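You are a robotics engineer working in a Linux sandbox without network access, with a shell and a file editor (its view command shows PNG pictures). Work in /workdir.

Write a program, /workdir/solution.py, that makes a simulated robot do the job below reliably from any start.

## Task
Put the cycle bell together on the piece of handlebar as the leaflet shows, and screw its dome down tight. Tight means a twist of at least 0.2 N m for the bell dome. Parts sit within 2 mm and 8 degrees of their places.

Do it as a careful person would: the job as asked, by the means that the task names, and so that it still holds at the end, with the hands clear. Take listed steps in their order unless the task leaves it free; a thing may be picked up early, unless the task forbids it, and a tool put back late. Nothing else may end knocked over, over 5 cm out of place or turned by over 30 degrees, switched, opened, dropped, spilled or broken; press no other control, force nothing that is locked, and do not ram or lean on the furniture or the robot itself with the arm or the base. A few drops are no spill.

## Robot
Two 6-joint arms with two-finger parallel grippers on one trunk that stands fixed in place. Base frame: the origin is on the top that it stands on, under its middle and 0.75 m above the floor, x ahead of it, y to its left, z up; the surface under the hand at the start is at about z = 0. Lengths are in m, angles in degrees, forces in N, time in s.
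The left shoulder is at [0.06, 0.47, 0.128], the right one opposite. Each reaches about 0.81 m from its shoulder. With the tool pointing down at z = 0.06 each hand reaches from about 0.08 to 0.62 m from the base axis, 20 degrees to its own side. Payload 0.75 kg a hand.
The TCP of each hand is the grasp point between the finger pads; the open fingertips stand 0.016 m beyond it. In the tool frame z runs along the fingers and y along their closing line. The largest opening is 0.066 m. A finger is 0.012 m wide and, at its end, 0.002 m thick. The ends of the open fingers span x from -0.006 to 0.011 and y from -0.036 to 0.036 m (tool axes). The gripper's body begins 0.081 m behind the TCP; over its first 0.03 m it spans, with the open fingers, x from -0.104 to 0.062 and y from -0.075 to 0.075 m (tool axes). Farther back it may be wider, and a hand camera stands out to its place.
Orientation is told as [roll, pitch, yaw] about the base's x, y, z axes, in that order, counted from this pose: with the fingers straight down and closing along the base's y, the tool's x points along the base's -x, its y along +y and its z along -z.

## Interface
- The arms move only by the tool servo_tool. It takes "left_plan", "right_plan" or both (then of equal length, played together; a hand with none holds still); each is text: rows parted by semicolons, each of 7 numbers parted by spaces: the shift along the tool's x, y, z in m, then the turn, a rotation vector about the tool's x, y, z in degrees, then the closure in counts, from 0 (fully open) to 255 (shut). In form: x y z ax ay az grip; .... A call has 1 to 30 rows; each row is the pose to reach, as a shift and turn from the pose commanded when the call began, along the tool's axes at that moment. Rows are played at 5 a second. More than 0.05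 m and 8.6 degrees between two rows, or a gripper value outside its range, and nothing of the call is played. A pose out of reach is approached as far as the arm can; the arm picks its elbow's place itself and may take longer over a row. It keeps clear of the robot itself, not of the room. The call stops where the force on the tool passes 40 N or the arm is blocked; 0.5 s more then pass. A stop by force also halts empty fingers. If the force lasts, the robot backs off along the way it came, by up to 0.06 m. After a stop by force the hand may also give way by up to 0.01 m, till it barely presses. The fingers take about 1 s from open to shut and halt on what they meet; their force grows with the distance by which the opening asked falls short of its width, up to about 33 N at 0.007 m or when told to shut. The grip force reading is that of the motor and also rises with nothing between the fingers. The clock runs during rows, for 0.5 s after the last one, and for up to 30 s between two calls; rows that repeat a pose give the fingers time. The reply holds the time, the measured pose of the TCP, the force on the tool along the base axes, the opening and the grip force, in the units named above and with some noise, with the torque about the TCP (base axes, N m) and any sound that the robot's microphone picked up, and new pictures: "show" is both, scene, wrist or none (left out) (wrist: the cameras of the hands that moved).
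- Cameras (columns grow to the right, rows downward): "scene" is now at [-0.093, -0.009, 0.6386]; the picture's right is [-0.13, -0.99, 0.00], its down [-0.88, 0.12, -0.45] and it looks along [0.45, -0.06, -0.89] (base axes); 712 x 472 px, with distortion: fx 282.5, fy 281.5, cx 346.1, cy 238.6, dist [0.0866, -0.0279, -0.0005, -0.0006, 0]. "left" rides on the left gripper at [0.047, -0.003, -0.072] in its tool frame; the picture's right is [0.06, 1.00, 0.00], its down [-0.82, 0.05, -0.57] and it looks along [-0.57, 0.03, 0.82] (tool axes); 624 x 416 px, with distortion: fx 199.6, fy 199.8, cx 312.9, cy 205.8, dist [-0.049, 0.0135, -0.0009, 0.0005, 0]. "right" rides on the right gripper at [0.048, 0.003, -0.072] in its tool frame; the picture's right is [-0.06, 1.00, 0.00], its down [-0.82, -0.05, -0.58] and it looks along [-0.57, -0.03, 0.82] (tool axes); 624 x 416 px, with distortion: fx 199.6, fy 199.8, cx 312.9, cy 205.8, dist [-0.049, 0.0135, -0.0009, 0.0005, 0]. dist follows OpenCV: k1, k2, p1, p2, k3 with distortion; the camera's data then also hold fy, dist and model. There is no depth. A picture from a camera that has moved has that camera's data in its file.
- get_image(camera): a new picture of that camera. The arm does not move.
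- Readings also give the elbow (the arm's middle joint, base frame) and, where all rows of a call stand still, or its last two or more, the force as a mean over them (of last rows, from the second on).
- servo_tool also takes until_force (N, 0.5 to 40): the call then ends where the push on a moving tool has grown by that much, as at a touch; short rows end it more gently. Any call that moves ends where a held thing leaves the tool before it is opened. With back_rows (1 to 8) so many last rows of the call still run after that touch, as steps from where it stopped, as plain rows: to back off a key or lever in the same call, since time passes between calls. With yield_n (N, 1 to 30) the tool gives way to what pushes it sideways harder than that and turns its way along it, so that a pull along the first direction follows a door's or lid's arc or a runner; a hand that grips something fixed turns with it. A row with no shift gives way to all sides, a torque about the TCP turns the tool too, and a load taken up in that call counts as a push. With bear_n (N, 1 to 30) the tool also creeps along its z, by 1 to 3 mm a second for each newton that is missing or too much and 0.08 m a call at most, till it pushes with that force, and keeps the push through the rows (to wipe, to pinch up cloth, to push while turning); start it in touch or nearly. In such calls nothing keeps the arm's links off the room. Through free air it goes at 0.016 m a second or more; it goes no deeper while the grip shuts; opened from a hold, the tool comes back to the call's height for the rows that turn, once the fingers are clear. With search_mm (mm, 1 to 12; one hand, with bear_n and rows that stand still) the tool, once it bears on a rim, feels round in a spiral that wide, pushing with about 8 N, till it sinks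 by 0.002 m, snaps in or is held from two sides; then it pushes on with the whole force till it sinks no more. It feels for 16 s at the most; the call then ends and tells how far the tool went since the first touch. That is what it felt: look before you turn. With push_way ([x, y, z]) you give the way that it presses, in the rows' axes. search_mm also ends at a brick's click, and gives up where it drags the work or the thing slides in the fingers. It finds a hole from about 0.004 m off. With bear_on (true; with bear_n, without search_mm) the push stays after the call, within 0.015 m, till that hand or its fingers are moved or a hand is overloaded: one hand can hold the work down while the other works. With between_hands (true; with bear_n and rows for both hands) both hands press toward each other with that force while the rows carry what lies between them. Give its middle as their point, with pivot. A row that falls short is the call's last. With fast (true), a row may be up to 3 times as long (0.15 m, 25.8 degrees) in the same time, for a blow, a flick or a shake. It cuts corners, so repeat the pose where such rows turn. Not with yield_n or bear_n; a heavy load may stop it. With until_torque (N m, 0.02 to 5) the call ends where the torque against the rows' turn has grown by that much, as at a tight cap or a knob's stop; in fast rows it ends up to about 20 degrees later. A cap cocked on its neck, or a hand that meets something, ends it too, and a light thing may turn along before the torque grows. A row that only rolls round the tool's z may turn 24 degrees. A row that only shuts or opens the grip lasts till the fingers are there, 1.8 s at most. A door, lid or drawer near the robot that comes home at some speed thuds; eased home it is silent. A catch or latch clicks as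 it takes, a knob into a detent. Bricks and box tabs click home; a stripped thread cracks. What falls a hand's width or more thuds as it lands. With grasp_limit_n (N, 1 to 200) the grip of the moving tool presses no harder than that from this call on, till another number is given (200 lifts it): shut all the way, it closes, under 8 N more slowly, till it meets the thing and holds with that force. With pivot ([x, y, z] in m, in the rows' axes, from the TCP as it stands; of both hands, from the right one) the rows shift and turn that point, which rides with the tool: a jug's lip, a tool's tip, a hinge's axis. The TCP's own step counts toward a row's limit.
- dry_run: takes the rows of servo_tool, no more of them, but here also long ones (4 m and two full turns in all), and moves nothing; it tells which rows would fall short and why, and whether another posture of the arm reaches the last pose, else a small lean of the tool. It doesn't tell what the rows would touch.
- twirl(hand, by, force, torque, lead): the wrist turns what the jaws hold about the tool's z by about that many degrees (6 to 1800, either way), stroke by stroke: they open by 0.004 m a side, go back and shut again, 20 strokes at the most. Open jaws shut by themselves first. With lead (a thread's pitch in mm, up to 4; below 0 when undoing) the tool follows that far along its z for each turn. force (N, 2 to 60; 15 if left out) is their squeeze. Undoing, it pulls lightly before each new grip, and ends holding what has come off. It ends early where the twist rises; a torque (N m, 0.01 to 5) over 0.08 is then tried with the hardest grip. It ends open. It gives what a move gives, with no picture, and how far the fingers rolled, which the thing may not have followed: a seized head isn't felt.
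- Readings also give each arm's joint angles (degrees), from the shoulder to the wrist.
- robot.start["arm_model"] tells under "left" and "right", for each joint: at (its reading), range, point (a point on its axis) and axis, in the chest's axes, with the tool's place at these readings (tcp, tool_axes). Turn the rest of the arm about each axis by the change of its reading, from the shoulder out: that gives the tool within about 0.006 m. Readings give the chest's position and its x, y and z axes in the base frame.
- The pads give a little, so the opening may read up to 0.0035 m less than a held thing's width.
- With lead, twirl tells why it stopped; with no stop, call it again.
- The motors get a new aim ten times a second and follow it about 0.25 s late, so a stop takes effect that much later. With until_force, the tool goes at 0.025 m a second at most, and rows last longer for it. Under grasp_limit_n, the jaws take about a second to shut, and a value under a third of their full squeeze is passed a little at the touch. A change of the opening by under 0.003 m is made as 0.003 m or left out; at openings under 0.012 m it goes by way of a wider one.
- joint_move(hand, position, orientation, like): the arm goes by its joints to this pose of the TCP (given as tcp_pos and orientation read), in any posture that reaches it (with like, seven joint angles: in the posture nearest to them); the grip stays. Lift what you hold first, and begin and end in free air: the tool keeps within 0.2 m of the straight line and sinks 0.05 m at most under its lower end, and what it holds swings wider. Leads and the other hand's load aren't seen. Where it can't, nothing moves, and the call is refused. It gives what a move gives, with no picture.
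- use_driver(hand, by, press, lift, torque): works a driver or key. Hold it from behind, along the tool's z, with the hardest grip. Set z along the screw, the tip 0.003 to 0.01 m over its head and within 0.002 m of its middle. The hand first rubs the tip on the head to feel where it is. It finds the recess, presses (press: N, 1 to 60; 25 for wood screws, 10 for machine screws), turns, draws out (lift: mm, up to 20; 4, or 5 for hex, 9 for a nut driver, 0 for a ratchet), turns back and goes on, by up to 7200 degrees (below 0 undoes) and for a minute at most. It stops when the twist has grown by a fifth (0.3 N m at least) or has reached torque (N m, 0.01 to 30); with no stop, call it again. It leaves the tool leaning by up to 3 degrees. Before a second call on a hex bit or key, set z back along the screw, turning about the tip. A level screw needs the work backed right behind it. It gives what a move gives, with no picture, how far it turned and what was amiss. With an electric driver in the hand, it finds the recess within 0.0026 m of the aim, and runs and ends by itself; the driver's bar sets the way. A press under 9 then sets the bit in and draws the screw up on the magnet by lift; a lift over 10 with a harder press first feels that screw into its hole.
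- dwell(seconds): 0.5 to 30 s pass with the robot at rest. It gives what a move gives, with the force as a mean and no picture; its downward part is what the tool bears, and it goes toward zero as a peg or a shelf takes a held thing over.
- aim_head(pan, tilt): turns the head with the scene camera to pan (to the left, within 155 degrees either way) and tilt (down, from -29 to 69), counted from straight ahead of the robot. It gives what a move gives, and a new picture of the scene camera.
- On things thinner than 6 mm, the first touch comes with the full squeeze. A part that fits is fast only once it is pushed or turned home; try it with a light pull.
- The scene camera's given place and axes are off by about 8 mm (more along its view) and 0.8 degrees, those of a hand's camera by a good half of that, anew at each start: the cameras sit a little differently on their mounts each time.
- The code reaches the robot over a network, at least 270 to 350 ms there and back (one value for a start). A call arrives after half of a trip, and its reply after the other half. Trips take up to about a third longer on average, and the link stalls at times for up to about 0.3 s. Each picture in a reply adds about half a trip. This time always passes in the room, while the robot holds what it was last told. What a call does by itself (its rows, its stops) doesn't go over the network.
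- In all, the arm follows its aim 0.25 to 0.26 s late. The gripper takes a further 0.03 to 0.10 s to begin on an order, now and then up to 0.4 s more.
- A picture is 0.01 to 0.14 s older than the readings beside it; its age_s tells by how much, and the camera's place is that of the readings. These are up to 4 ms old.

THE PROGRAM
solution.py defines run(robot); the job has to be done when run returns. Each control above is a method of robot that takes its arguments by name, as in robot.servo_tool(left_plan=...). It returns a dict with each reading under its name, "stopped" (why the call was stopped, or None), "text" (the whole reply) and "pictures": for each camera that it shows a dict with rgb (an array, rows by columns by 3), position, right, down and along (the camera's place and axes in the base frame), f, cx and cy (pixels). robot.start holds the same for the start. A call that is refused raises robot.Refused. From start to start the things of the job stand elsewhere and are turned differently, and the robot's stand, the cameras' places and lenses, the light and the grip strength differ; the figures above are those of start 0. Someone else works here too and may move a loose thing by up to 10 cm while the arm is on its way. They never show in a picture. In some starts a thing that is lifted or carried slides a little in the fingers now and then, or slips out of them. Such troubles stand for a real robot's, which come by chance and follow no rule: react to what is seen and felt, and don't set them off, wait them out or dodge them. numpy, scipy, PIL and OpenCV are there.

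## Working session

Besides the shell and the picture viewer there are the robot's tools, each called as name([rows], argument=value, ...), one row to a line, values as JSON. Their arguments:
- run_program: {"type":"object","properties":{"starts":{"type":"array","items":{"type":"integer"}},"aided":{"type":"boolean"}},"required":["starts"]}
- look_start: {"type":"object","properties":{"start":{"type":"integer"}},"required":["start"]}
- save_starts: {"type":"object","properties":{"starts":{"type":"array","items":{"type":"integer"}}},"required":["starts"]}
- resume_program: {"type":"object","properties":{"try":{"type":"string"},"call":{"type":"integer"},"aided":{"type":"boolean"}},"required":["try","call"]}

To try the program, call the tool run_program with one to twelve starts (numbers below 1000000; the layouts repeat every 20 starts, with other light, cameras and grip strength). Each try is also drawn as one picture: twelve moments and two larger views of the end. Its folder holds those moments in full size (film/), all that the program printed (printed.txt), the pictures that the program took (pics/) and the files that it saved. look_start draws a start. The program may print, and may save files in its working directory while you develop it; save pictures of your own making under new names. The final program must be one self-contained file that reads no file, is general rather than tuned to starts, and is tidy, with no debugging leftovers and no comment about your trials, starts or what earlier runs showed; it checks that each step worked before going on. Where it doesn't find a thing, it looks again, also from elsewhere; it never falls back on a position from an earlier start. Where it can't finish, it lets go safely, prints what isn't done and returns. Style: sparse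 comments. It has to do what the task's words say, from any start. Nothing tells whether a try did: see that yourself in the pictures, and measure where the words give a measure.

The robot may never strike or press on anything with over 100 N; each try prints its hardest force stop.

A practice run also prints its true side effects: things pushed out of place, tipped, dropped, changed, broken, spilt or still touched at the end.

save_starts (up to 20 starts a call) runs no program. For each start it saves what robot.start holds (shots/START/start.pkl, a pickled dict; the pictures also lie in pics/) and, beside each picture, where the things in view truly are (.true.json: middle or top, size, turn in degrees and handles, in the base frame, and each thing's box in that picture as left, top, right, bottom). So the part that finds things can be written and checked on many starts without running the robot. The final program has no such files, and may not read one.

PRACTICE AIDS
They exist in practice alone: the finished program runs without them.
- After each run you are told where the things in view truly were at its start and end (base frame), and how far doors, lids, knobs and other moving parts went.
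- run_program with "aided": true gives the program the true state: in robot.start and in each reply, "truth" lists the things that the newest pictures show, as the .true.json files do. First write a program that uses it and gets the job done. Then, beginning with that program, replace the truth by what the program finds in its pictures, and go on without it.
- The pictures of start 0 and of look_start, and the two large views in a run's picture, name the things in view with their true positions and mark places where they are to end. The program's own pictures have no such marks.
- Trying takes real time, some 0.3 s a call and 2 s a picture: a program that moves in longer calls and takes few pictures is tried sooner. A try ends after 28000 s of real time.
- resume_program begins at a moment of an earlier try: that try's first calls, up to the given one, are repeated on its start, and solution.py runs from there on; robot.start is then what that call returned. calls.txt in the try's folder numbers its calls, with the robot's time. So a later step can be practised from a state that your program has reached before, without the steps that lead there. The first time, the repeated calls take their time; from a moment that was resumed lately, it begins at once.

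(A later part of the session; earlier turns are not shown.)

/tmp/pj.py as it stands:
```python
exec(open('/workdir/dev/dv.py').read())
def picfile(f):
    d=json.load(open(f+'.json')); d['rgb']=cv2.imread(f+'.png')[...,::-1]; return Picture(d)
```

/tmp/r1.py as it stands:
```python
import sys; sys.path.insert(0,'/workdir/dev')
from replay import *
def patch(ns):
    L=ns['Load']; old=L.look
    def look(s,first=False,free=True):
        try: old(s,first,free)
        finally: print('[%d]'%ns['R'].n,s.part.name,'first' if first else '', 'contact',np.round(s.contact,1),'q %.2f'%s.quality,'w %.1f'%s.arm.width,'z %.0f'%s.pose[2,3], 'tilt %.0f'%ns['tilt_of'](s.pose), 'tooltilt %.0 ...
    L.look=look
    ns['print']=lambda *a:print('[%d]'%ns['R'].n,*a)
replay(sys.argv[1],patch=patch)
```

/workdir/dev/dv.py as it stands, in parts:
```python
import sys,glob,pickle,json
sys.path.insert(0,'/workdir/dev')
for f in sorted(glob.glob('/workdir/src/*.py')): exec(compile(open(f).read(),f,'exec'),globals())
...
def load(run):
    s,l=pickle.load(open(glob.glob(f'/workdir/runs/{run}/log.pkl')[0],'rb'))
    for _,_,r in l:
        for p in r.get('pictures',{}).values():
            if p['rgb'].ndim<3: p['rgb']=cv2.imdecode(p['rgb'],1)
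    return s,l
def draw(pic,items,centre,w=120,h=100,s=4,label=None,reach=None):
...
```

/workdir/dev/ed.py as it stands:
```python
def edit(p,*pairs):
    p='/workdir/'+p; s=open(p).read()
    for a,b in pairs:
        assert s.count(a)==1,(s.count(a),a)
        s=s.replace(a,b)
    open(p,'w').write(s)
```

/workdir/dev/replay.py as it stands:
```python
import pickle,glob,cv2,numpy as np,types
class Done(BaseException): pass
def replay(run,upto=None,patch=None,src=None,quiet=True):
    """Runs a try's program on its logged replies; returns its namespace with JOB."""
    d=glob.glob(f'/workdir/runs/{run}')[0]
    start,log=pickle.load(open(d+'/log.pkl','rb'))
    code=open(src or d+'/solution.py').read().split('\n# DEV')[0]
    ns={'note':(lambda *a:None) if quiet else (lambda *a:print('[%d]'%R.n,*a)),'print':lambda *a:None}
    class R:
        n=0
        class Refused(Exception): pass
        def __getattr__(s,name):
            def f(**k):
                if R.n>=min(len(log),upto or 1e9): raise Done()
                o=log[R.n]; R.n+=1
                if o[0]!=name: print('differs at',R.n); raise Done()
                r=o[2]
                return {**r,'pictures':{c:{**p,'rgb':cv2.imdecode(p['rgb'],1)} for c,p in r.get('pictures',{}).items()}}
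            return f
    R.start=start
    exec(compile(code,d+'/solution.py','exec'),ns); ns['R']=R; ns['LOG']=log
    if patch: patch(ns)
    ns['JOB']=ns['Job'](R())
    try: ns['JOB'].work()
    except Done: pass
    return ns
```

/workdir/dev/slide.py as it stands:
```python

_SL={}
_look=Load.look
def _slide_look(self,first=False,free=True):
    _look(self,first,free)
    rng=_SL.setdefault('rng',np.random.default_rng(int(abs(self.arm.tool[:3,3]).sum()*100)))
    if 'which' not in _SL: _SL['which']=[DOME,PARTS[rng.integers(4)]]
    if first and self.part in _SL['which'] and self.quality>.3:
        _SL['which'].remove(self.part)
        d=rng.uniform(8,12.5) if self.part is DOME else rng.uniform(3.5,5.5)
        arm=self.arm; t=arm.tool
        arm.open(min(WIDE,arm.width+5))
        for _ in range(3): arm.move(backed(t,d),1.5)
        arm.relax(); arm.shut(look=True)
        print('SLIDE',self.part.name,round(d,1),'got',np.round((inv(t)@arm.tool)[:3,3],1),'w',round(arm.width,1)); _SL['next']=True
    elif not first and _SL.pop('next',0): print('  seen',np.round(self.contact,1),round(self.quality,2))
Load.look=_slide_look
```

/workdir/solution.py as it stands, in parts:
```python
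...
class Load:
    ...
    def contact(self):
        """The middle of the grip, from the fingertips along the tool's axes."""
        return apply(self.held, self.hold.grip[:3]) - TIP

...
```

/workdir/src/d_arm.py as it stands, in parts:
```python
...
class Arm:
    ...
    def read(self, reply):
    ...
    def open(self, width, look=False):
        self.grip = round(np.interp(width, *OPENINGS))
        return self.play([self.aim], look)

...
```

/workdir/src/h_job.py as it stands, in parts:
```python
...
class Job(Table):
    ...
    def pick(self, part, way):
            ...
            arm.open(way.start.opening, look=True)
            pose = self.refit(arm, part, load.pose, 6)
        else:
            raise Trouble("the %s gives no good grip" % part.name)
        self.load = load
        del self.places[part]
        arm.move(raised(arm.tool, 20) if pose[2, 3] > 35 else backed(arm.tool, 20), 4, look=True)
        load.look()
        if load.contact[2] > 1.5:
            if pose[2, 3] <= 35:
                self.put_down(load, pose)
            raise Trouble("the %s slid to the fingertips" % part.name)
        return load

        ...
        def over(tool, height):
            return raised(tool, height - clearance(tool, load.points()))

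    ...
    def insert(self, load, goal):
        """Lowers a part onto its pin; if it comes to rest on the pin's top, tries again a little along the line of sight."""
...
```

run_program(starts=[580,585,602,607,611,615], aided=true)

```text
start 580: the program ran to its end; ended at 670 s after 254 calls; force stops 0; side effects: none; picture: runs/055_start580/film.png
truly, at the start (base frame, m): red thumb lever middle [0.385, 0.186, 0.008], turned -175.0 degrees; cream gear wheel middle [0.201, 0.15, 0.005], turned 69.0 degrees; blue gear bridge middle [0.416, -0.118, 0.003], turned -88.0 degrees; bell striker middle [0.354, -0.156, 0.011], turned -21.0 degrees; bell dome middle [0.306, 0.148, 0.015], turned -46.0 degrees; striker rest middle [0.335, -0.23, 0.01], turned -90.0 degrees; bell leaflet middle [0.644, -0.035, 0.133], turned -92.0 degrees
truly, at the end (base frame, m): red thumb lever middle [0.351, -0.023, 0.054], turned -89.0 degrees; bell dome middle [0.375, -0.02, 0.068], turned -55.0 degrees; striker rest middle [0.335, -0.23, 0.01], turned -90.0 degrees; scrap tray middle [0.37, 0.52, 0.013], turned -90.0 degrees; new seal middle [0.28, 0.6, 0.007], turned -90.0 degrees; cracked seal middle [0.465, 0.59, 0.007], turned -90.0 degrees
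SLIDE striker 5.0 got [-0.2  0.4 -5.9] w 39.2
  seen [-0.7  0.1  0.2] 0.77
Trouble: the dome has moved.
SLIDE dome 12.3 got [ -0.6  -0.5 -13.2] w 55.6
Trouble: the dome is not properly in the fingers.
  seen [-1.5  0.1 -3.7] 0.75
The bell is together; its dome took a twist of 0.50 N m.
calls 254 pics 102 t 670.2 cpu 63

start 585: the program ran to its end; ended at 749 s after 283 calls; force stops 0; side effects: none; picture: runs/055_start585/film.png
truly, at the start (base frame, m): red thumb lever middle [0.407, 0.059, 0.008], turned -5.0 degrees; cream gear wheel middle [0.24, 0.069, 0.005], turned -100.0 degrees; blue gear bridge middle [0.362, -0.057, 0.003], turned -71.0 degrees; bell striker middle [0.423, -0.075, 0.011], turned -3.0 degrees; bell dome middle [0.134, 0.086, 0.015], turned -131.0 degrees; striker rest middle [0.285, -0.18, 0.01], turned -90.0 degrees; bell leaflet middle [0.566, -0.061, 0.133], turned -91.0 degrees
truly, at the end (base frame, m): red thumb lever middle [0.301, 0.027, 0.054], turned -87.0 degrees; bell dome middle [0.325, 0.03, 0.068], turned -117.0 degrees; scrap tray middle [0.32, 0.57, 0.013], turned -90.0 degrees; striker rest middle [0.285, -0.18, 0.01], turned -90.0 degrees; cracked seal middle [0.415, 0.64, 0.007], turned -90.0 degrees; new seal middle [0.23, 0.65, 0.007], turned -90.0 degrees; bell leaflet middle [0.566, -0.061, 0.133], turned -91.0 degrees
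SLIDE thumb lever 3.9 got [ 0.1 -0.5 -3. ] w 7.5
  seen [ 0.3  0.1 -3. ] 0.6
SLIDE dome 12.1 got [ -0.6   1.  -13.4] w 56.4
Trouble: the dome is not properly in the fingers.
  seen [-0.8  0.1 -4.9] 0.65
The bell is together; its dome took a twist of 0.60 N m.
calls 283 pics 125 t 748.6 cpu 70

start 602: the program ran to its end; ended at 687 s after 272 calls; force stops 0; side effects: none; picture: runs/055_start602/film.png
truly, at the start (base frame, m): red thumb lever middle [0.184, 0.078, 0.008], turned 133.0 degrees; cream gear wheel middle [0.404, 0.088, 0.005], turned -111.0 degrees; blue gear bridge middle [0.253, -0.1, 0.003], turned -110.0 degrees; bell striker middle [0.344, 0.172, 0.011], turned 21.0 degrees; bell dome middle [0.331, -0.267, 0.015], turned 38.0 degrees; striker rest middle [0.285, -0.18, 0.01], turned -90.0 degrees; bell leaflet middle [0.531, 0.069, 0.133], turned -91.0 degrees
truly, at the end (base frame, m): red thumb lever middle [0.301, 0.027, 0.054], turned -90.0 degrees; bell dome middle [0.325, 0.03, 0.068], turned -140.0 degrees; scrap tray middle [0.32, 0.57, 0.013], turned -90.0 degrees; striker rest middle [0.285, -0.18, 0.01], turned -90.0 degrees; cracked seal middle [0.415, 0.64, 0.007], turned -90.0 degrees; new seal middle [0.23, 0.65, 0.007], turned -90.0 degrees; bell leaflet middle [0.531, 0.069, 0.133], turned -91.0 degrees
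SLIDE gear wheel 3.8 got [-0.5  0.1 -3.8] w 15.8
  seen [ 2.2  0.1 -3.1] 0.48
Trouble: the striker has moved.
SLIDE dome 9.4 got [ -1.2  -0.1 -10. ] w 57.4
  seen [0.8 0.2 6.1] 0.84
Trouble: the dome slid to the fingertips.
The bell is together; its dome took a twist of 0.44 N m.
calls 272 pics 113 t 687.1 cpu 56

start 607: the program ran to its end; ended at 989 s after 351 calls; force stops 0; side effects: none; picture: runs/055_start607/film.png
truly, at the start (base frame, m): red thumb lever middle [0.449, 0.249, 0.008], turned -163.0 degrees; cream gear wheel middle [0.256, 0.14, 0.005], turned 74.0 degrees; blue gear bridge middle [0.462, -0.124, 0.003], turned -80.0 degrees; bell striker middle [0.391, -0.257, 0.011], turned -129.0 degrees; bell dome middle [0.276, -0.029, 0.015], turned -173.0 degrees; striker rest middle [0.335, -0.18, 0.01], turned -90.0 degrees; bell leaflet middle [0.629, -0.027, 0.133], turned -93.0 degrees
truly, at the end (base frame, m): red thumb lever middle [0.351, 0.027, 0.054], turned -90.0 degrees; bell dome middle [0.375, 0.03, 0.068], turned -9.0 degrees; striker rest middle [0.335, -0.18, 0.01], turned -90.0 degrees; scrap tray middle [0.37, 0.57, 0.013], turned -90.0 degrees; new seal middle [0.28, 0.65, 0.007], turned -90.0 degrees; cracked seal middle [0.465, 0.64, 0.007], turned -90.0 degrees
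SLIDE gear bridge 5.2 got [-0.3 -0.2 -5.9] w 0.0
Trouble: the gear bridge is not properly in the fingers.
  seen [-0.4 -0.1 -0.9] 0.94
Trouble: the dome has moved.
SLIDE dome 8.1 got [ 1.  -0.8 -6.1] w 57.7
  seen [-0.7 -0.   1.4] 0.78
Trouble: the left hand was stopped on its way.
Trouble: the right hand was stopped on its way.
The bell is together; its dome took a twist of 0.50 N m.
calls 351 pics 160 t 989.3 cpu 114

start 611: the program ran to its end; ended at 712 s after 265 calls; force stops 0; side effects: none; picture: runs/055_start611/film.png
truly, at the start (base frame, m): red thumb lever middle [0.261, 0.229, 0.008], turned -62.0 degrees; cream gear wheel middle [0.211, -0.118, 0.005], turned 39.0 degrees; blue gear bridge middle [0.285, -0.017, 0.003], turned -107.0 degrees; bell striker middle [0.172, 0.095, 0.011], turned 82.0 degrees; bell dome middle [0.021, 0.147, 0.015], turned 39.0 degrees; bell leaflet middle [0.463, 0.069, 0.133], turned -94.0 degrees; scrap tray middle [0.22, 0.57, 0.013], turned -90.0 degrees; cracked seal middle [0.315, 0.64, 0.007], turned -90.0 degrees; striker rest middle [0.185, -0.18, 0.01], turned -90.0 degrees; pump leaflet middle [0.489, 0.76, 0.133], turned -90.0 degrees
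truly, at the end (base frame, m): red thumb lever middle [0.201, 0.027, 0.054], turned -87.0 degrees; bell dome middle [0.225, 0.03, 0.068], turned -26.0 degrees; scrap tray middle [0.22, 0.57, 0.013], turned -90.0 degrees; striker rest middle [0.185, -0.18, 0.01], turned -90.0 degrees; bell leaflet middle [0.463, 0.069, 0.133], turned -94.0 degrees; cracked seal middle [0.315, 0.64, 0.007], turned -90.0 degrees; new seal middle [0.13, 0.65, 0.007], turned -90.0 degrees; pump leaflet middle [0.489, 0.76, 0.133], turned -90.0 degrees
SLIDE striker 4.3 got [ 0.2 -0.8 -4.8] w 40.2
  seen [-0.   0.1 -0.1] 0.6
SLIDE dome 9.1 got [ 0.2 -0.6 -9.8] w 57.7
Trouble: the dome is not properly in the fingers.
  seen [-1.   0.2 -1.3] 0.47
The bell is together; its dome took a twist of 0.51 N m.
calls 265 pics 112 t 712.2 cpu 69

start 615: the program ran to its end; ended at 709 s after 263 calls; force stops 0; side effects: none; picture: runs/055_start615/film.png
truly, at the start (base frame, m): red thumb lever middle [0.197, 0.239, 0.008], turned 91.0 degrees; cream gear wheel middle [0.376, 0.108, 0.005], turned -125.0 degrees; blue gear bridge middle [0.302, -0.082, 0.003], turned -53.0 degrees; bell striker middle [0.237, -0.066, 0.011], turned -18.0 degrees; bell dome middle [0.205, 0.065, 0.015], turned -12.0 degrees; bell leaflet middle [0.529, 0.094, 0.133], turned -89.0 degrees; striker rest middle [0.285, -0.18, 0.01], turned -90.0 degrees; scrap tray middle [0.32, 0.57, 0.013], turned -90.0 degrees
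truly, at the end (base frame, m): red thumb lever middle [0.301, 0.027, 0.054], turned -90.0 degrees; bell dome middle [0.325, 0.03, 0.068], turned -39.0 degrees; scrap tray middle [0.32, 0.57, 0.013], turned -90.0 degrees; striker rest middle [0.285, -0.18, 0.01], turned -90.0 degrees; bell leaflet middle [0.529, 0.094, 0.133], turned -89.0 degrees; cracked seal middle [0.415, 0.64, 0.007], turned -90.0 degrees; new seal middle [0.23, 0.65, 0.007], turned -90.0 degrees
SLIDE striker 5.1 got [ 0.2  0.4 -5.3] w 40.0
  seen [-1.1  0.  -0.9] 0.6
SLIDE dome 12.1 got [ -0.3  -0.8 -13.1] w 54.4
Trouble: the dome is not properly in the fingers.
  seen [-0.7 -0.  -4.4] 0.95
The bell is together; its dome took a twist of 0.52 N m.
calls 263 pics 113 t 708.4 cpu 69
```

```bash
cd /workdir; sed -e "s/^replay(sys.argv\[1\],patch=patch)/def p2(ns):\n    patch(ns); exec(open('\/workdir\/dev\/slide.py').read(),ns)\nreplay(sys.argv[1],patch=p2)/" /tmp/r1.py > /tmp/r3.py; python3 /tmp/r3.py 055_start607 | grep -i "dome\|trouble\|differs" | head -40; python3 - <<'E'
import pickle
s,log=pickle.load(open('/workdir/runs/055_start607/log.pkl','rb'))
for i,o in enumerate(log):
    st=o[2].get('stopped') if isinstance(o[2],dict) else None
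    if st and i>170 and 'torque' not in str(st): print(i+1,str(st)[:140])
E
```

```text
[94] Trouble: the gear bridge is not properly in the fingers.
[188] Trouble: the dome has moved.
[206] dome first contact [ 0.3  0.  -4.7] q 0.75 w 57.7 z 1 tilt 0 tooltilt 12
[212] SLIDE dome 8.1 got [ 1.  -0.8 -6.1] w 57.7
[213] dome  contact [-0.7 -0.   1.4] q 0.78 w 57.7 z 18 tilt 0 tooltilt 11
[214] Trouble: the left hand was stopped on its way.
[238] dome first contact [ 0.8  0.  -4.4] q 0.85 w 58.0 z 1 tilt 1 tooltilt 12
[239] dome  contact [ 0.8  0.  -4. ] q 0.64 w 58.0 z 16 tilt 0 tooltilt 12
[240] Trouble: the right hand was stopped on its way.
[264] dome first contact [-0.4  0.  -3.5] q 0.82 w 57.1 z -0 tilt 0 tooltilt 24
[265] dome  contact [-0.4  0.  -3.5] q 0.72 w 57.1 z 14 tilt 1 tooltilt 24
[267] dome  contact [-0.7 -0.1 -1.3] q 0.91 w 56.8 z 87 tilt 0 tooltilt 24
[268] dome  contact [-0.7 -0.1 -1.3] q 0.92 w 56.8 z 73 tilt 0 tooltilt 24
[269] dome  contact [-0.7 -0.  -1.2] q 0.95 w 56.8 z 61 tilt 0 tooltilt 23
[270] dome  contact [-0.8 -0.  -1.2] q 0.95 w 56.8 z 65 tilt 0 tooltilt 24
[271] dome  contact [-0.8 -0.  -1.2] q 0.94 w 56.8 z 66 tilt 0 tooltilt 24
[272] dome  contact [-0.8 -0.  -1.2] q 0.91 w 56.8 z 63 tilt 0 tooltilt 23
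[273] dome  contact [-0.8 -0.  -1.2] q 0.95 w 56.8 z 63 tilt 0 tooltilt 23
[274] dome  contact [-0.7 -0.  -1.2] q 0.92 w 56.8 z 57 tilt 1 tooltilt 24
[275] dome  contact [-0.7 -0.1 -1.2] q 0.91 w 56.8 z 57 tilt 1 tooltilt 24
[351] The bell is together; its dome took a twist of 0.50 N m.
214 stopped in row 6 (left hand): the held thing left the tool; the commanded pose is now the measured one
240 stopped in row 6 (right hand): the held thing left the tool; the commanded pose is now the measured one
```

```bash
cd /workdir; python3 - <<'E'
import sys; sys.path.insert(0,'/workdir/dev')
from ed import edit
edit('src/h_job.py',("""        if load.contact[2] > 1.5:
""","""        if (load.contact - planned)[2] > 3.5:
"""))
E
python3 dev/final.py; cp solution.py dev/final_v9.py; diff dev/final_v8.py solution.py; md5sum solution.py; grep -n "_SL\|DROP\|note(\|truth\|open(['\"]" solution.py | head
```

```text
unused ['__getitem__']
attrs once []
1810 lines; over 140: 0 over 130: 1 over 120: 47
1158a1159
>         slides.append(np.array([0, 0, 10., 0, 0, 0]))
1510a1512,1515
>         if (load.contact - planned)[2] > 3.5:
>             if pose[2, 3] <= 35:
>                 self.put_down(load, pose)
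>             raise Trouble("the %s slid to the fingertips" % part.name)
bfa18cd84bf72bf59138c9d7d164743d  solution.py
```

run_program(starts=[9200,9201,9202,9203,9204,9205,9206,9207,9208,9209])

```text
start 9200: the program ran to its end; ended at 581 s after 222 calls; force stops 0; side effects: none; picture: runs/056_start9200/film.png
truly, at the start (base frame, m): red thumb lever middle [0.385, 0.186, 0.008], turned -175.0 degrees; cream gear wheel middle [0.201, 0.15, 0.005], turned 69.0 degrees; blue gear bridge middle [0.416, -0.118, 0.003], turned -88.0 degrees; bell striker middle [0.354, -0.156, 0.011], turned -21.0 degrees; bell dome middle [0.306, 0.148, 0.015], turned -46.0 degrees; striker rest middle [0.335, -0.23, 0.01], turned -90.0 degrees; bell leaflet middle [0.644, -0.034, 0.133], turned -92.0 degrees; scrap tray middle [0.37, 0.52, 0.013], turned -90.0 degrees; new seal middle [0.28, 0.6, 0.007], turned -90.0 degrees; cracked seal middle [0.465, 0.59, 0.007], turned -90.0 degrees
truly, at the end (base frame, m): red thumb lever middle [0.351, -0.023, 0.054], turned -88.0 degrees; bell dome middle [0.375, -0.02, 0.068], turned -51.0 degrees; striker rest middle [0.335, -0.23, 0.01], turned -90.0 degrees; scrap tray middle [0.37, 0.52, 0.013], turned -90.0 degrees; new seal middle [0.28, 0.6, 0.007], turned -90.0 degrees; cracked seal middle [0.465, 0.59, 0.007], turned -90.0 degrees
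The bell is together; its dome took a twist of 0.46 N m.

start 9201: the program ran to its end; ended at 667 s after 247 calls; force stops 0; side effects: none; picture: runs/056_start9201/film.png
truly, at the start (base frame, m): red thumb lever middle [0.506, -0.051, 0.008], turned 2.0 degrees; cream gear wheel middle [0.32, 0.238, 0.005], turned 69.0 degrees; blue gear bridge middle [0.446, 0.026, 0.003], turned -48.0 degrees; bell striker middle [0.495, 0.073, 0.011], turned 44.0 degrees; bell dome middle [0.277, -0.063, 0.015], turned -24.0 degrees; striker rest middle [0.335, -0.18, 0.01], turned -90.0 degrees; bell leaflet middle [0.646, 0.118, 0.133], turned -91.0 degrees
truly, at the end (base frame, m): red thumb lever middle [0.351, 0.027, 0.054], turned -91.0 degrees; bell dome middle [0.375, 0.03, 0.068], turned -11.0 degrees; scrap tray middle [0.37, 0.57, 0.013], turned -90.0 degrees; striker rest middle [0.335, -0.18, 0.01], turned -90.0 degrees; new seal middle [0.28, 0.65, 0.007], turned -90.0 degrees; cracked seal middle [0.465, 0.64, 0.007], turned -90.0 degrees; bell leaflet middle [0.646, 0.118, 0.133], turned -91.0 degrees
The bell is together; its dome took a twist of 0.47 N m.

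start 9202: the program ran to its end; ended at 645 s after 252 calls; force stops 0; side effects: none; picture: runs/056_start9202/film.png
truly, at the start (base frame, m): red thumb lever middle [0.184, 0.078, 0.008], turned 133.0 degrees; cream gear wheel middle [0.404, 0.088, 0.005], turned -111.0 degrees; blue gear bridge middle [0.253, -0.1, 0.003], turned -110.0 degrees; bell striker middle [0.344, 0.172, 0.011], turned 21.0 degrees; bell dome middle [0.331, -0.267, 0.015], turned 38.0 degrees; striker rest middle [0.285, -0.18, 0.01], turned -90.0 degrees; bell leaflet middle [0.531, 0.069, 0.133], turned -91.0 degrees
truly, at the end (base frame, m): red thumb lever middle [0.301, 0.027, 0.054], turned -86.0 degrees; bell dome middle [0.325, 0.03, 0.068], turned 63.0 degrees; scrap tray middle [0.32, 0.57, 0.013], turned -90.0 degrees; striker rest middle [0.285, -0.18, 0.01], turned -90.0 degrees; cracked seal middle [0.415, 0.64, 0.007], turned -90.0 degrees; new seal middle [0.23, 0.65, 0.007], turned -90.0 degrees; bell leaflet middle [0.531, 0.069, 0.133], turned -91.0 degrees
Trouble: the thumb lever has moved.
The bell is together; its dome took a twist of 0.52 N m.

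start 9203: the program ran to its end; ended at 586 s after 223 calls; force stops 0; side effects: none; picture: runs/056_start9203/film.png
truly, at the start (base frame, m): red thumb lever middle [0.26, 0.124, 0.008], turned -165.0 degrees; cream gear wheel middle [0.311, 0.085, 0.005], turned -25.0 degrees; blue gear bridge middle [0.193, -0.028, 0.003], turned -32.0 degrees; bell striker middle [0.213, -0.149, 0.011], turned -153.0 degrees; bell dome middle [0.123, -0.173, 0.015], turned 127.0 degrees; bell leaflet middle [0.52, -0.078, 0.133], turned -89.0 degrees; striker rest middle [0.235, -0.23, 0.01], turned -90.0 degrees
truly, at the end (base frame, m): red thumb lever middle [0.251, -0.023, 0.054], turned -89.0 degrees; bell dome middle [0.275, -0.02, 0.068], turned 88.0 degrees; scrap tray middle [0.27, 0.52, 0.013], turned -90.0 degrees; striker rest middle [0.235, -0.23, 0.01], turned -90.0 degrees; cracked seal middle [0.365, 0.59, 0.007], turned -90.0 degrees; new seal middle [0.18, 0.6, 0.007], turned -90.0 degrees; bell leaflet middle [0.52, -0.078, 0.133], turned -89.0 degrees; pump leaflet middle [0.539, 0.71, 0.133], turned -90.0 degrees
The bell is together; its dome took a twist of 0.64 N m.

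start 9204: the program ran to its end; ended at 577 s after 221 calls; force stops 0; side effects: none; picture: runs/056_start9204/film.png
truly, at the start (base frame, m): red thumb lever middle [0.274, 0.089, 0.008], turned 63.0 degrees; cream gear wheel middle [0.481, -0.018, 0.005], turned 26.0 degrees; blue gear bridge middle [0.441, -0.083, 0.003], turned -78.0 degrees; bell striker middle [0.485, 0.083, 0.011], turned 27.0 degrees; bell dome middle [0.214, -0.072, 0.015], turned 37.0 degrees; striker rest middle [0.335, -0.18, 0.01], turned -90.0 degrees; bell leaflet middle [0.644, 0.005, 0.133], turned -90.0 degrees
truly, at the end (base frame, m): red thumb lever middle [0.351, 0.027, 0.054], turned -88.0 degrees; bell dome middle [0.375, 0.03, 0.068], turned 41.0 degrees; striker rest middle [0.335, -0.18, 0.01], turned -90.0 degrees; scrap tray middle [0.37, 0.57, 0.013], turned -90.0 degrees; new seal middle [0.28, 0.65, 0.007], turned -90.0 degrees; cracked seal middle [0.465, 0.64, 0.007], turned -90.0 degrees
The bell is together; its dome took a twist of 0.42 N m.

start 9205: the program ran to its end; ended at 583 s after 214 calls; force stops 0; side effects: none; picture: runs/056_start9205/film.png
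truly, at the start (base frame, m): red thumb lever middle [0.407, 0.059, 0.008], turned -5.0 degrees; cream gear wheel middle [0.24, 0.069, 0.005], turned -100.0 degrees; blue gear bridge middle [0.362, -0.057, 0.003], turned -71.0 degrees; bell striker middle [0.423, -0.075, 0.011], turned -3.0 degrees; bell dome middle [0.134, 0.086, 0.015], turned -131.0 degrees; striker rest middle [0.285, -0.18, 0.01], turned -90.0 degrees; bell leaflet middle [0.566, -0.061, 0.133], turned -91.0 degrees
truly, at the end (base frame, m): red thumb lever middle [0.301, 0.027, 0.054], turned -87.0 degrees; bell dome middle [0.325, 0.03, 0.068], turned -126.0 degrees; scrap tray middle [0.32, 0.57, 0.013], turned -90.0 degrees; striker rest middle [0.285, -0.18, 0.01], turned -90.0 degrees; cracked seal middle [0.415, 0.64, 0.007], turned -90.0 degrees; new seal middle [0.23, 0.65, 0.007], turned -90.0 degrees; bell leaflet middle [0.566, -0.061, 0.133], turned -91.0 degrees
Trouble: the gear bridge has moved.
The bell is together; its dome took a twist of 0.51 N m.

start 9206: the program ran to its end; ended at 548 s after 215 calls; force stops 0; side effects: none; picture: runs/056_start9206/film.png
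truly, at the start (base frame, m): red thumb lever middle [0.358, -0.091, 0.008], turned -4.0 degrees; cream gear wheel middle [0.149, 0.075, 0.005], turned -156.0 degrees; blue gear bridge middle [0.358, -0.215, 0.003], turned -75.0 degrees; bell striker middle [0.087, -0.058, 0.011], turned -83.0 degrees; bell dome middle [0.347, -0.306, 0.015], turned -140.0 degrees; cracked seal middle [0.365, 0.54, 0.007], turned -90.0 degrees; pump leaflet middle [0.538, 0.66, 0.133], turned -90.0 degrees; scrap tray middle [0.27, 0.47, 0.013], turned -90.0 degrees; striker rest middle [0.235, -0.28, 0.01], turned -90.0 degrees; new seal middle [0.18, 0.55, 0.007], turned -90.0 degrees
truly, at the end (base frame, m): red thumb lever middle [0.251, -0.073, 0.054], turned -92.0 degrees; bell dome middle [0.275, -0.07, 0.068], turned -113.0 degrees; scrap tray middle [0.27, 0.47, 0.013], turned -90.0 degrees; striker rest middle [0.235, -0.28, 0.01], turned -90.0 degrees; cracked seal middle [0.365, 0.54, 0.007], turned -90.0 degrees; new seal middle [0.18, 0.55, 0.007], turned -90.0 degrees; pump leaflet middle [0.538, 0.66, 0.133], turned -90.0 degrees; bell leaflet middle [0.533, -0.051, 0.133], turned -87.0 degrees
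Trouble: the thumb lever has moved.
The bell is together; its dome took a twist of 0.67 N m.

start 9207: the program ran to its end; ended at 579 s after 212 calls; force stops 0; side effects: none; picture: runs/056_start9207/film.png
truly, at the start (base frame, m): red thumb lever middle [0.448, 0.25, 0.008], turned -163.0 degrees; cream gear wheel middle [0.256, 0.14, 0.005], turned 74.0 degrees; blue gear bridge middle [0.462, -0.124, 0.003], turned -80.0 degrees; bell striker middle [0.391, -0.257, 0.011], turned -129.0 degrees; bell dome middle [0.276, -0.029, 0.015], turned -173.0 degrees; striker rest middle [0.335, -0.18, 0.01], turned -90.0 degrees; bell leaflet middle [0.629, -0.026, 0.133], turned -92.0 degrees
truly, at the end (base frame, m): red thumb lever middle [0.351, 0.027, 0.054], turned -89.0 degrees; bell dome middle [0.375, 0.03, 0.068], turned -169.0 degrees; striker rest middle [0.335, -0.18, 0.01], turned -90.0 degrees; scrap tray middle [0.37, 0.57, 0.013], turned -90.0 degrees; new seal middle [0.28, 0.65, 0.007], turned -90.0 degrees; cracked seal middle [0.465, 0.64, 0.007], turned -90.0 degrees
The bell is together; its dome took a twist of 0.44 N m.

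start 9208: the program ran to its end; ended at 725 s after 264 calls; force stops 0; side effects: none; picture: runs/056_start9208/film.png
truly, at the start (base frame, m): red thumb lever middle [0.258, 0.02, 0.008], turned 115.0 degrees; cream gear wheel middle [0.475, -0.02, 0.005], turned -16.0 degrees; blue gear bridge middle [0.324, 0.011, 0.003], turned -93.0 degrees; bell striker middle [0.477, 0.025, 0.011], turned -151.0 degrees; bell dome middle [0.385, 0.163, 0.015], turned -40.0 degrees; striker rest middle [0.335, -0.18, 0.01], turned -90.0 degrees; bell leaflet middle [0.637, -0.006, 0.133], turned -88.0 degrees
truly, at the end (base frame, m): red thumb lever middle [0.351, 0.027, 0.054], turned -90.0 degrees; bell dome middle [0.375, 0.03, 0.068], turned -75.0 degrees; striker rest middle [0.335, -0.18, 0.01], turned -90.0 degrees; scrap tray middle [0.37, 0.57, 0.013], turned -90.0 degrees; new seal middle [0.28, 0.65, 0.007], turned -90.0 degrees; cracked seal middle [0.465, 0.64, 0.007], turned -90.0 degrees
The bell is together; its dome took a twist of 0.59 N m.

start 9209: the program ran to its end; ended at 563 s after 217 calls; force stops 0; side effects: none; picture: runs/056_start9209/film.png
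truly, at the start (base frame, m): red thumb lever middle [0.452, 0.127, 0.008], turned 50.0 degrees; cream gear wheel middle [0.464, -0.07, 0.005], turned -43.0 degrees; blue gear bridge middle [0.338, -0.165, 0.003], turned -62.0 degrees; bell striker middle [0.276, 0.014, 0.011], turned -61.0 degrees; bell dome middle [0.216, -0.076, 0.015], turned 40.0 degrees; striker rest middle [0.335, -0.23, 0.01], turned -90.0 degrees; bell leaflet middle [0.639, -0.02, 0.133], turned -90.0 degrees
truly, at the end (base frame, m): red thumb lever middle [0.351, -0.023, 0.054], turned -90.0 degrees; cream gear wheel middle [0.375, -0.034, 0.051], turned 170.0 degrees; blue gear bridge middle [0.365, -0.028, 0.06], turned -34.0 degrees; bell striker middle [0.375, -0.02, 0.06], turned -90.0 degrees; bell dome middle [0.375, -0.02, 0.068], turned 20.0 degrees; striker rest middle [0.335, -0.23, 0.01], turned -90.0 degrees; scrap tray middle [0.37, 0.52, 0.013], turned -90.0 degrees; new seal middle [0.28, 0.6, 0.007], turned -90.0 degrees; cracked seal middle [0.465, 0.59, 0.007], turned -90.0 degrees
The bell is together; its dome took a twist of 0.46 N m.
```

run_program(starts=[10310,10311,10312,10313,10314,10315,10316,10317,10318,10319])

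```text
start 10310: the program ran to its end; ended at 647 s after 250 calls; force stops 0; side effects: none; picture: runs/057_start10310/film.png
truly, at the start (base frame, m): red thumb lever middle [0.188, -0.147, 0.008], turned 41.0 degrees; cream gear wheel middle [0.275, 0.183, 0.005], turned -119.0 degrees; blue gear bridge middle [0.242, -0.107, 0.003], turned -71.0 degrees; bell striker middle [0.284, -0.038, 0.011], turned 38.0 degrees; bell dome middle [0.015, -0.151, 0.015], turned 100.0 degrees; bell leaflet middle [0.449, -0.011, 0.133], turned -90.0 degrees; striker rest middle [0.185, -0.23, 0.01], turned -90.0 degrees
truly, at the end (base frame, m): red thumb lever middle [0.201, -0.023, 0.054], turned -89.0 degrees; bell dome middle [0.225, -0.02, 0.068], turned -14.0 degrees; scrap tray middle [0.22, 0.52, 0.013], turned -90.0 degrees; striker rest middle [0.185, -0.23, 0.01], turned -90.0 degrees; cracked seal middle [0.315, 0.59, 0.007], turned -90.0 degrees; new seal middle [0.13, 0.6, 0.007], turned -90.0 degrees; pump leaflet middle [0.489, 0.71, 0.133], turned -90.0 degrees; bell leaflet middle [0.449, -0.011, 0.133], turned -90.0 degrees
The bell is together; its dome took a twist of 0.57 N m.

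start 10311: the program ran to its end; ended at 667 s after 245 calls; force stops 0; side effects: none; picture: runs/057_start10311/film.png
truly, at the start (base frame, m): red thumb lever middle [0.261, 0.229, 0.008], turned -62.0 degrees; cream gear wheel middle [0.211, -0.118, 0.005], turned 39.0 degrees; blue gear bridge middle [0.285, -0.017, 0.003], turned -107.0 degrees; bell striker middle [0.172, 0.095, 0.011], turned 82.0 degrees; bell dome middle [0.021, 0.147, 0.015], turned 39.0 degrees; bell leaflet middle [0.463, 0.069, 0.133], turned -94.0 degrees; striker rest middle [0.185, -0.18, 0.01], turned -90.0 degrees; scrap tray middle [0.22, 0.57, 0.013], turned -90.0 degrees
truly, at the end (base frame, m): red thumb lever middle [0.201, 0.027, 0.054], turned -89.0 degrees; bell dome middle [0.225, 0.03, 0.068], turned -21.0 degrees; scrap tray middle [0.22, 0.57, 0.013], turned -90.0 degrees; striker rest middle [0.185, -0.18, 0.01], turned -90.0 degrees; bell leaflet middle [0.463, 0.069, 0.133], turned -94.0 degrees; cracked seal middle [0.315, 0.64, 0.007], turned -90.0 degrees; new seal middle [0.13, 0.65, 0.007], turned -90.0 degrees; pump leaflet middle [0.488, 0.76, 0.133], turned -90.0 degrees
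Trouble: the gear bridge has moved.
The bell is together; its dome took a twist of 0.41 N m.

start 10312: the program ran to its end; ended at 637 s after 237 calls; force stops 0; side effects: none; picture: runs/057_start10312/film.png
truly, at the start (base frame, m): red thumb lever middle [0.215, -0.029, 0.008], turned 91.0 degrees; cream gear wheel middle [0.39, -0.005, 0.005], turned 101.0 degrees; blue gear bridge middle [0.267, -0.139, 0.003], turned -63.0 degrees; bell striker middle [0.395, -0.084, 0.011], turned -66.0 degrees; bell dome middle [0.402, 0.09, 0.015], turned -25.0 degrees; striker rest middle [0.285, -0.23, 0.01], turned -90.0 degrees; bell leaflet middle [0.589, -0.02, 0.133], turned -90.0 degrees
truly, at the end (base frame, m): red thumb lever middle [0.301, -0.023, 0.054], turned -88.0 degrees; bell dome middle [0.325, -0.02, 0.068], turned 37.0 degrees; scrap tray middle [0.32, 0.52, 0.013], turned -90.0 degrees; striker rest middle [0.285, -0.23, 0.01], turned -90.0 degrees; cracked seal middle [0.415, 0.59, 0.007], turned -90.0 degrees; new seal middle [0.23, 0.6, 0.007], turned -90.0 degrees; bell leaflet middle [0.589, -0.02, 0.133], turned -90.0 degrees; pump leaflet middle [0.589, 0.71, 0.133], turned -90.0 degrees
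Trouble: the right hand does not get to its place.
The bell is together; its dome took a twist of 0.54 N m.

start 10313: the program ran to its end; ended at 574 s after 212 calls; force stops 0; side effects: none; picture: runs/057_start10313/film.png
truly, at the start (base frame, m): red thumb lever middle [0.159, 0.106, 0.008], turned 138.0 degrees; cream gear wheel middle [0.444, -0.174, 0.005], turned 77.0 degrees; blue gear bridge middle [0.389, 0.031, 0.003], turned -108.0 degrees; bell striker middle [0.417, 0.166, 0.011], turned -159.0 degrees; bell dome middle [0.255, -0.043, 0.015], turned 49.0 degrees; striker rest middle [0.285, -0.18, 0.01], turned -90.0 degrees; bell leaflet middle [0.591, 0.036, 0.133], turned -88.0 degrees
truly, at the end (base frame, m): red thumb lever middle [0.301, 0.027, 0.054], turned -88.0 degrees; bell dome middle [0.325, 0.03, 0.068], turned -1.0 degrees; scrap tray middle [0.32, 0.57, 0.013], turned -90.0 degrees; striker rest middle [0.285, -0.18, 0.01], turned -90.0 degrees; cracked seal middle [0.415, 0.64, 0.007], turned -90.0 degrees; new seal middle [0.23, 0.65, 0.007], turned -90.0 degrees
The bell is together; its dome took a twist of 0.52 N m.

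start 10314: the program ran to its end; ended at 665 s after 248 calls; force stops 0; side effects: none; picture: runs/057_start10314/film.png
truly, at the start (base frame, m): red thumb lever middle [0.208, 0.094, 0.008], turned 70.0 degrees; cream gear wheel middle [0.259, -0.054, 0.005], turned -124.0 degrees; blue gear bridge middle [0.365, -0.125, 0.003], turned -66.0 degrees; bell striker middle [0.277, 0.08, 0.011], turned -120.0 degrees; bell dome middle [0.439, -0.05, 0.015], turned -29.0 degrees; striker rest middle [0.285, -0.28, 0.01], turned -90.0 degrees; bell leaflet middle [0.589, -0.07, 0.133], turned -90.0 degrees; scrap tray middle [0.32, 0.47, 0.013], turned -90.0 degrees
truly, at the end (base frame, m): red thumb lever middle [0.301, -0.073, 0.054], turned -88.0 degrees; cream gear wheel middle [0.325, -0.084, 0.051], turned 11.0 degrees; blue gear bridge middle [0.315, -0.078, 0.06], turned 146.0 degrees; bell striker middle [0.325, -0.07, 0.06], turned -90.0 degrees; bell dome middle [0.325, -0.07, 0.068], turned -146.0 degrees; scrap tray middle [0.32, 0.47, 0.013], turned -90.0 degrees; striker rest middle [0.285, -0.28, 0.01], turned -90.0 degrees; cracked seal middle [0.415, 0.54, 0.007], turned -90.0 degrees; new seal middle [0.23, 0.55, 0.007], turned -90.0 degrees; pump leaflet middle [0.588, 0.66, 0.133], turned -90.0 degrees; bell leaflet middle [0.589, -0.07, 0.133], turned -90.0 degrees
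The bell is together; its dome took a twist of 0.55 N m.

start 10315: the program ran to its end; ended at 952 s after 330 calls; force stops 0; side effects: none; picture: runs/057_start10315/film.png
truly, at the start (base frame, m): red thumb lever middle [0.197, 0.239, 0.008], turned 91.0 degrees; cream gear wheel middle [0.376, 0.108, 0.005], turned -125.0 degrees; blue gear bridge middle [0.302, -0.082, 0.003], turned -53.0 degrees; bell striker middle [0.237, -0.066, 0.011], turned -18.0 degrees; bell dome middle [0.205, 0.065, 0.015], turned -12.0 degrees; striker rest middle [0.285, -0.18, 0.01], turned -90.0 degrees; bell leaflet middle [0.529, 0.094, 0.133], turned -89.0 degrees
truly, at the end (base frame, m): red thumb lever middle [0.301, 0.027, 0.054], turned -90.0 degrees; bell dome middle [0.325, 0.03, 0.068], turned -82.0 degrees; scrap tray middle [0.32, 0.57, 0.013], turned -90.0 degrees; striker rest middle [0.285, -0.18, 0.01], turned -90.0 degrees; bell leaflet middle [0.529, 0.094, 0.133], turned -89.0 degrees; cracked seal middle [0.415, 0.64, 0.007], turned -90.0 degrees; new seal middle [0.23, 0.65, 0.007], turned -90.0 degrees
Trouble: the gear wheel has moved.
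Trouble: the left hand was stopped on its way.
Trouble: the dome is not where it was seen.
Trouble: the dome is not where it was seen.
Trouble: the dome is not where it was seen.
Trouble: the dome is not where it was seen.
The bell is together; its dome took a twist of 0.54 N m.

start 10316: the program ran to its end; ended at 687 s after 261 calls; force stops 0; side effects: none; picture: runs/057_start10316/film.png
truly, at the start (base frame, m): red thumb lever middle [0.506, -0.072, 0.008], turned -60.0 degrees; cream gear wheel middle [0.369, 0.156, 0.005], turned -79.0 degrees; blue gear bridge middle [0.3, -0.229, 0.003], turned -44.0 degrees; bell striker middle [0.168, -0.172, 0.011], turned 10.0 degrees; bell dome middle [0.143, -0.06, 0.015], turned 23.0 degrees; striker rest middle [0.335, -0.33, 0.01], turned -90.0 degrees; bell leaflet middle [0.649, -0.205, 0.133], turned -90.0 degrees; scrap tray middle [0.37, 0.42, 0.013], turned -90.0 degrees
truly, at the end (base frame, m): red thumb lever middle [0.351, -0.123, 0.054], turned -90.0 degrees; cream gear wheel middle [0.375, -0.135, 0.051], turned -7.0 degrees; blue gear bridge middle [0.366, -0.128, 0.06], turned -34.0 degrees; bell dome middle [0.375, -0.12, 0.068], turned -14.0 degrees; scrap tray middle [0.37, 0.42, 0.013], turned -90.0 degrees; striker rest middle [0.335, -0.33, 0.01], turned -90.0 degrees; new seal middle [0.28, 0.5, 0.007], turned -90.0 degrees; cracked seal middle [0.465, 0.49, 0.007], turned -90.0 degrees; bell leaflet middle [0.649, -0.205, 0.133], turned -90.0 degrees; pump leaflet middle [0.638, 0.61, 0.133], turned -90.0 degrees
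Trouble: the right hand was stopped on its way.
Trouble: the dome slid to the fingertips.
The bell is together; its dome took a twist of 0.64 N m.

start 10317: the program ran to its end; ended at 550 s after 206 calls; force stops 0; side effects: none; picture: runs/057_start10317/film.png
truly, at the start (base frame, m): red thumb lever middle [0.295, 0.053, 0.008], turned 45.0 degrees; cream gear wheel middle [0.402, 0.064, 0.005], turned -6.0 degrees; blue gear bridge middle [0.38, -0.158, 0.003], turned -61.0 degrees; bell striker middle [0.31, 0.123, 0.011], turned -73.0 degrees; bell dome middle [0.265, -0.042, 0.015], turned 156.0 degrees; striker rest middle [0.335, -0.23, 0.01], turned -90.0 degrees; bell leaflet middle [0.595, -0.141, 0.133], turned -102.0 degrees
truly, at the end (base frame, m): red thumb lever middle [0.351, -0.023, 0.054], turned -89.0 degrees; cream gear wheel middle [0.375, -0.035, 0.051], turned 30.0 degrees; blue gear bridge middle [0.366, -0.028, 0.06], turned -34.0 degrees; bell striker middle [0.375, -0.02, 0.06], turned 91.0 degrees; bell dome middle [0.375, -0.02, 0.068], turned 137.0 degrees; striker rest middle [0.335, -0.23, 0.01], turned -90.0 degrees; scrap tray middle [0.37, 0.52, 0.013], turned -90.0 degrees; new seal middle [0.28, 0.6, 0.007], turned -90.0 degrees; cracked seal middle [0.465, 0.59, 0.007], turned -90.0 degrees; bell leaflet middle [0.595, -0.141, 0.133], turned -102.0 degrees
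The bell is together; its dome took a twist of 0.56 N m.

start 10318: the program ran to its end; ended at 621 s after 244 calls; force stops 0; side effects: none; picture: runs/057_start10318/film.png
truly, at the start (base frame, m): red thumb lever middle [0.346, -0.049, 0.008], turned 93.0 degrees; cream gear wheel middle [0.237, -0.126, 0.005], turned 178.0 degrees; blue gear bridge middle [0.214, -0.076, 0.003], turned -42.0 degrees; bell striker middle [0.166, 0.066, 0.011], turned 144.0 degrees; bell dome middle [0.092, -0.154, 0.015], turned 158.0 degrees; bell leaflet middle [0.499, 0.048, 0.133], turned -95.0 degrees; striker rest middle [0.235, -0.18, 0.01], turned -90.0 degrees
truly, at the end (base frame, m): red thumb lever middle [0.251, 0.027, 0.054], turned -89.0 degrees; bell dome middle [0.275, 0.03, 0.068], turned 170.0 degrees; scrap tray middle [0.27, 0.57, 0.013], turned -90.0 degrees; striker rest middle [0.235, -0.18, 0.01], turned -90.0 degrees; cracked seal middle [0.365, 0.64, 0.007], turned -90.0 degrees; bell leaflet middle [0.499, 0.048, 0.133], turned -95.0 degrees; new seal middle [0.18, 0.65, 0.007], turned -90.0 degrees
The bell is together; its dome took a twist of 0.46 N m.

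start 10319: the program ran to its end; ended at 638 s after 244 calls; force stops 0; side effects: none; picture: runs/057_start10319/film.png
truly, at the start (base frame, m): red thumb lever middle [0.316, 0.211, 0.008], turned -61.0 degrees; cream gear wheel middle [0.063, 0.082, 0.005], turned -28.0 degrees; blue gear bridge middle [0.217, -0.094, 0.003], turned -45.0 degrees; bell striker middle [0.37, -0.142, 0.011], turned 34.0 degrees; bell dome middle [0.164, 0.213, 0.015], turned 149.0 degrees; bell leaflet middle [0.467, 0.108, 0.133], turned -92.0 degrees; striker rest middle [0.185, -0.18, 0.01], turned -90.0 degrees
truly, at the end (base frame, m): red thumb lever middle [0.201, 0.027, 0.054], turned -88.0 degrees; bell dome middle [0.225, 0.03, 0.068], turned 104.0 degrees; scrap tray middle [0.22, 0.57, 0.013], turned -90.0 degrees; striker rest middle [0.185, -0.18, 0.01], turned -90.0 degrees; bell leaflet middle [0.467, 0.108, 0.133], turned -92.0 degrees; cracked seal middle [0.315, 0.64, 0.007], turned -90.0 degrees; new seal middle [0.13, 0.65, 0.007], turned -90.0 degrees; pump leaflet middle [0.489, 0.76, 0.133], turned -90.0 degrees
The bell is together; its dome took a twist of 0.50 N m.
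```

```bash
cd /workdir; cat > /tmp/s15.py <<'E'
exec(open('/tmp/pj.py').read())
import os,sys,json
SX=[375,375,325,275,375,325,275,375,375,375,225,225,325,325,325,325,375,375,275,225]
SY=[-20,30,30,-20,30,30,-70,30,30,-20,-20,30,-20,30,-70,30,-120,-20,30,30]
ims=[]; over={10315:int(sys.argv[1]),10316:int(sys.argv[2])}
for d in sorted(glob.glob('runs/05[67]_*')):
    n=int(d.split('start')[1]); k=n%20
    fs=sorted(glob.glob(d+'/pics/*.png')); sc=[i for i,f in enumerate(fs) if 'scene' in f]
    if n in over or n==10312: print(n,[os.path.basename(fs[j])[:3] for j in sc])
    i=sc[over.get(n,-1)]-1
    p=picfile(fs[i][:-4]); ims.append(draw(p,[],(SX[k],SY[k],55),135,125,2,'%d %s'%(n,os.path.basename(fs[i])[:3])))
cv2.imwrite('/tmp/s3.png',np.vstack([np.hstack(ims[i:i+5]) for i in range(0,len(ims),5)])[...,::-1])
E
python3 /tmp/s15.py 7 6
```

```text
10312 ['000', '003', '004', '054', '071', '110', '139', '171']
10315 ['000', '003', '004', '054', '069', '098', '141', '170', '188', '197', '205', '213', '221']
10316 ['000', '003', '004', '053', '093', '121', '154', '173', '211']
```

View /tmp/s3.png

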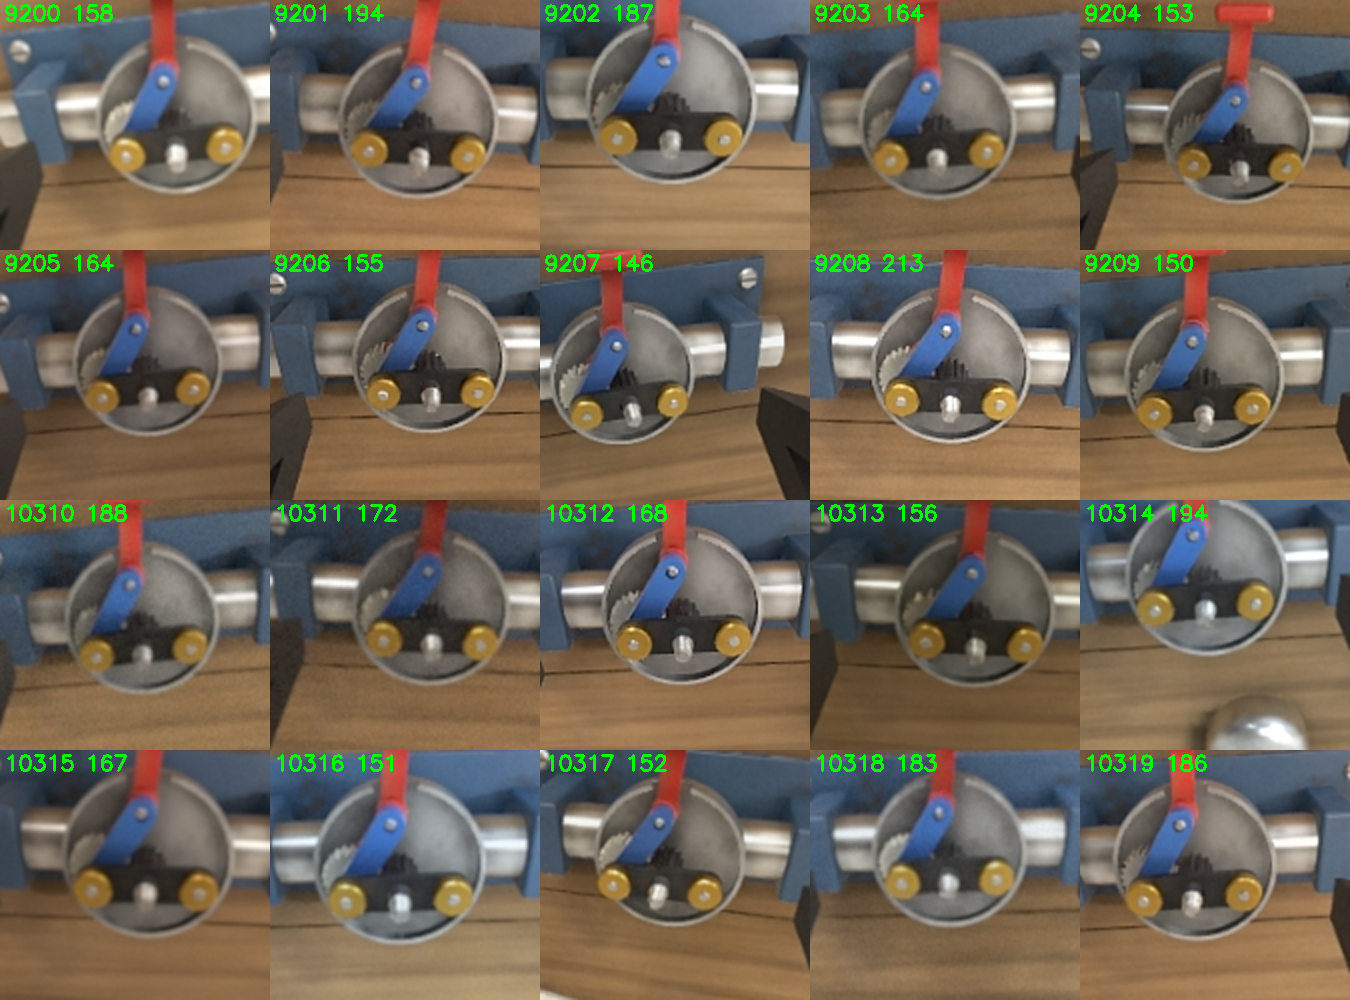

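```bash
cd /workdir; cat > /tmp/s16.py <<'E'
import glob,os,cv2,numpy as np
def sheet(d,nums):
    al=sorted(glob.glob(f'runs/{d}/pics/*.png')); num=lambda f:int(os.path.basename(f)[:3])
    print(d,[os.path.basename(f)[:5] for f in al if nums[0]-4<=num(f)<=nums[-1]+4])
    fs=[min(al,key=lambda f:abs(num(f)-n)) for n in nums]
    ims=[cv2.putText(cv2.resize(cv2.imread(f),(390,260),interpolation=cv2.INTER_AREA),d[-5:]+' '+os.path.basename(f)[:5],(4,16),0,.5,(0,255,0),1) for f in fs]
    return np.vstack([np.hstack(ims[i:i+4]) for i in range(0,len(ims),4)])
cv2.imwrite('/tmp/s3.png',np.vstack([sheet('057_start10315',[181,188,191,200,208,216,221,224]),sheet('057_start10316',[166,173,176,204])]))
E
python3 /tmp/s16.py
```

```text
057_start10315 ['180_l', '181_l', '182_l', '188_s', '191_l', '197_s', '200_l', '205_s', '208_l', '213_s', '216_l', '221_s', '224_l', '226_l']
057_start10316 ['164_r', '165_r', '173_s', '176_r', '177_r', '180_r', '184_r', '186_r', '188_r', '190_r', '193_r', '194_r', '198_r', '199_r', '200_r']
```

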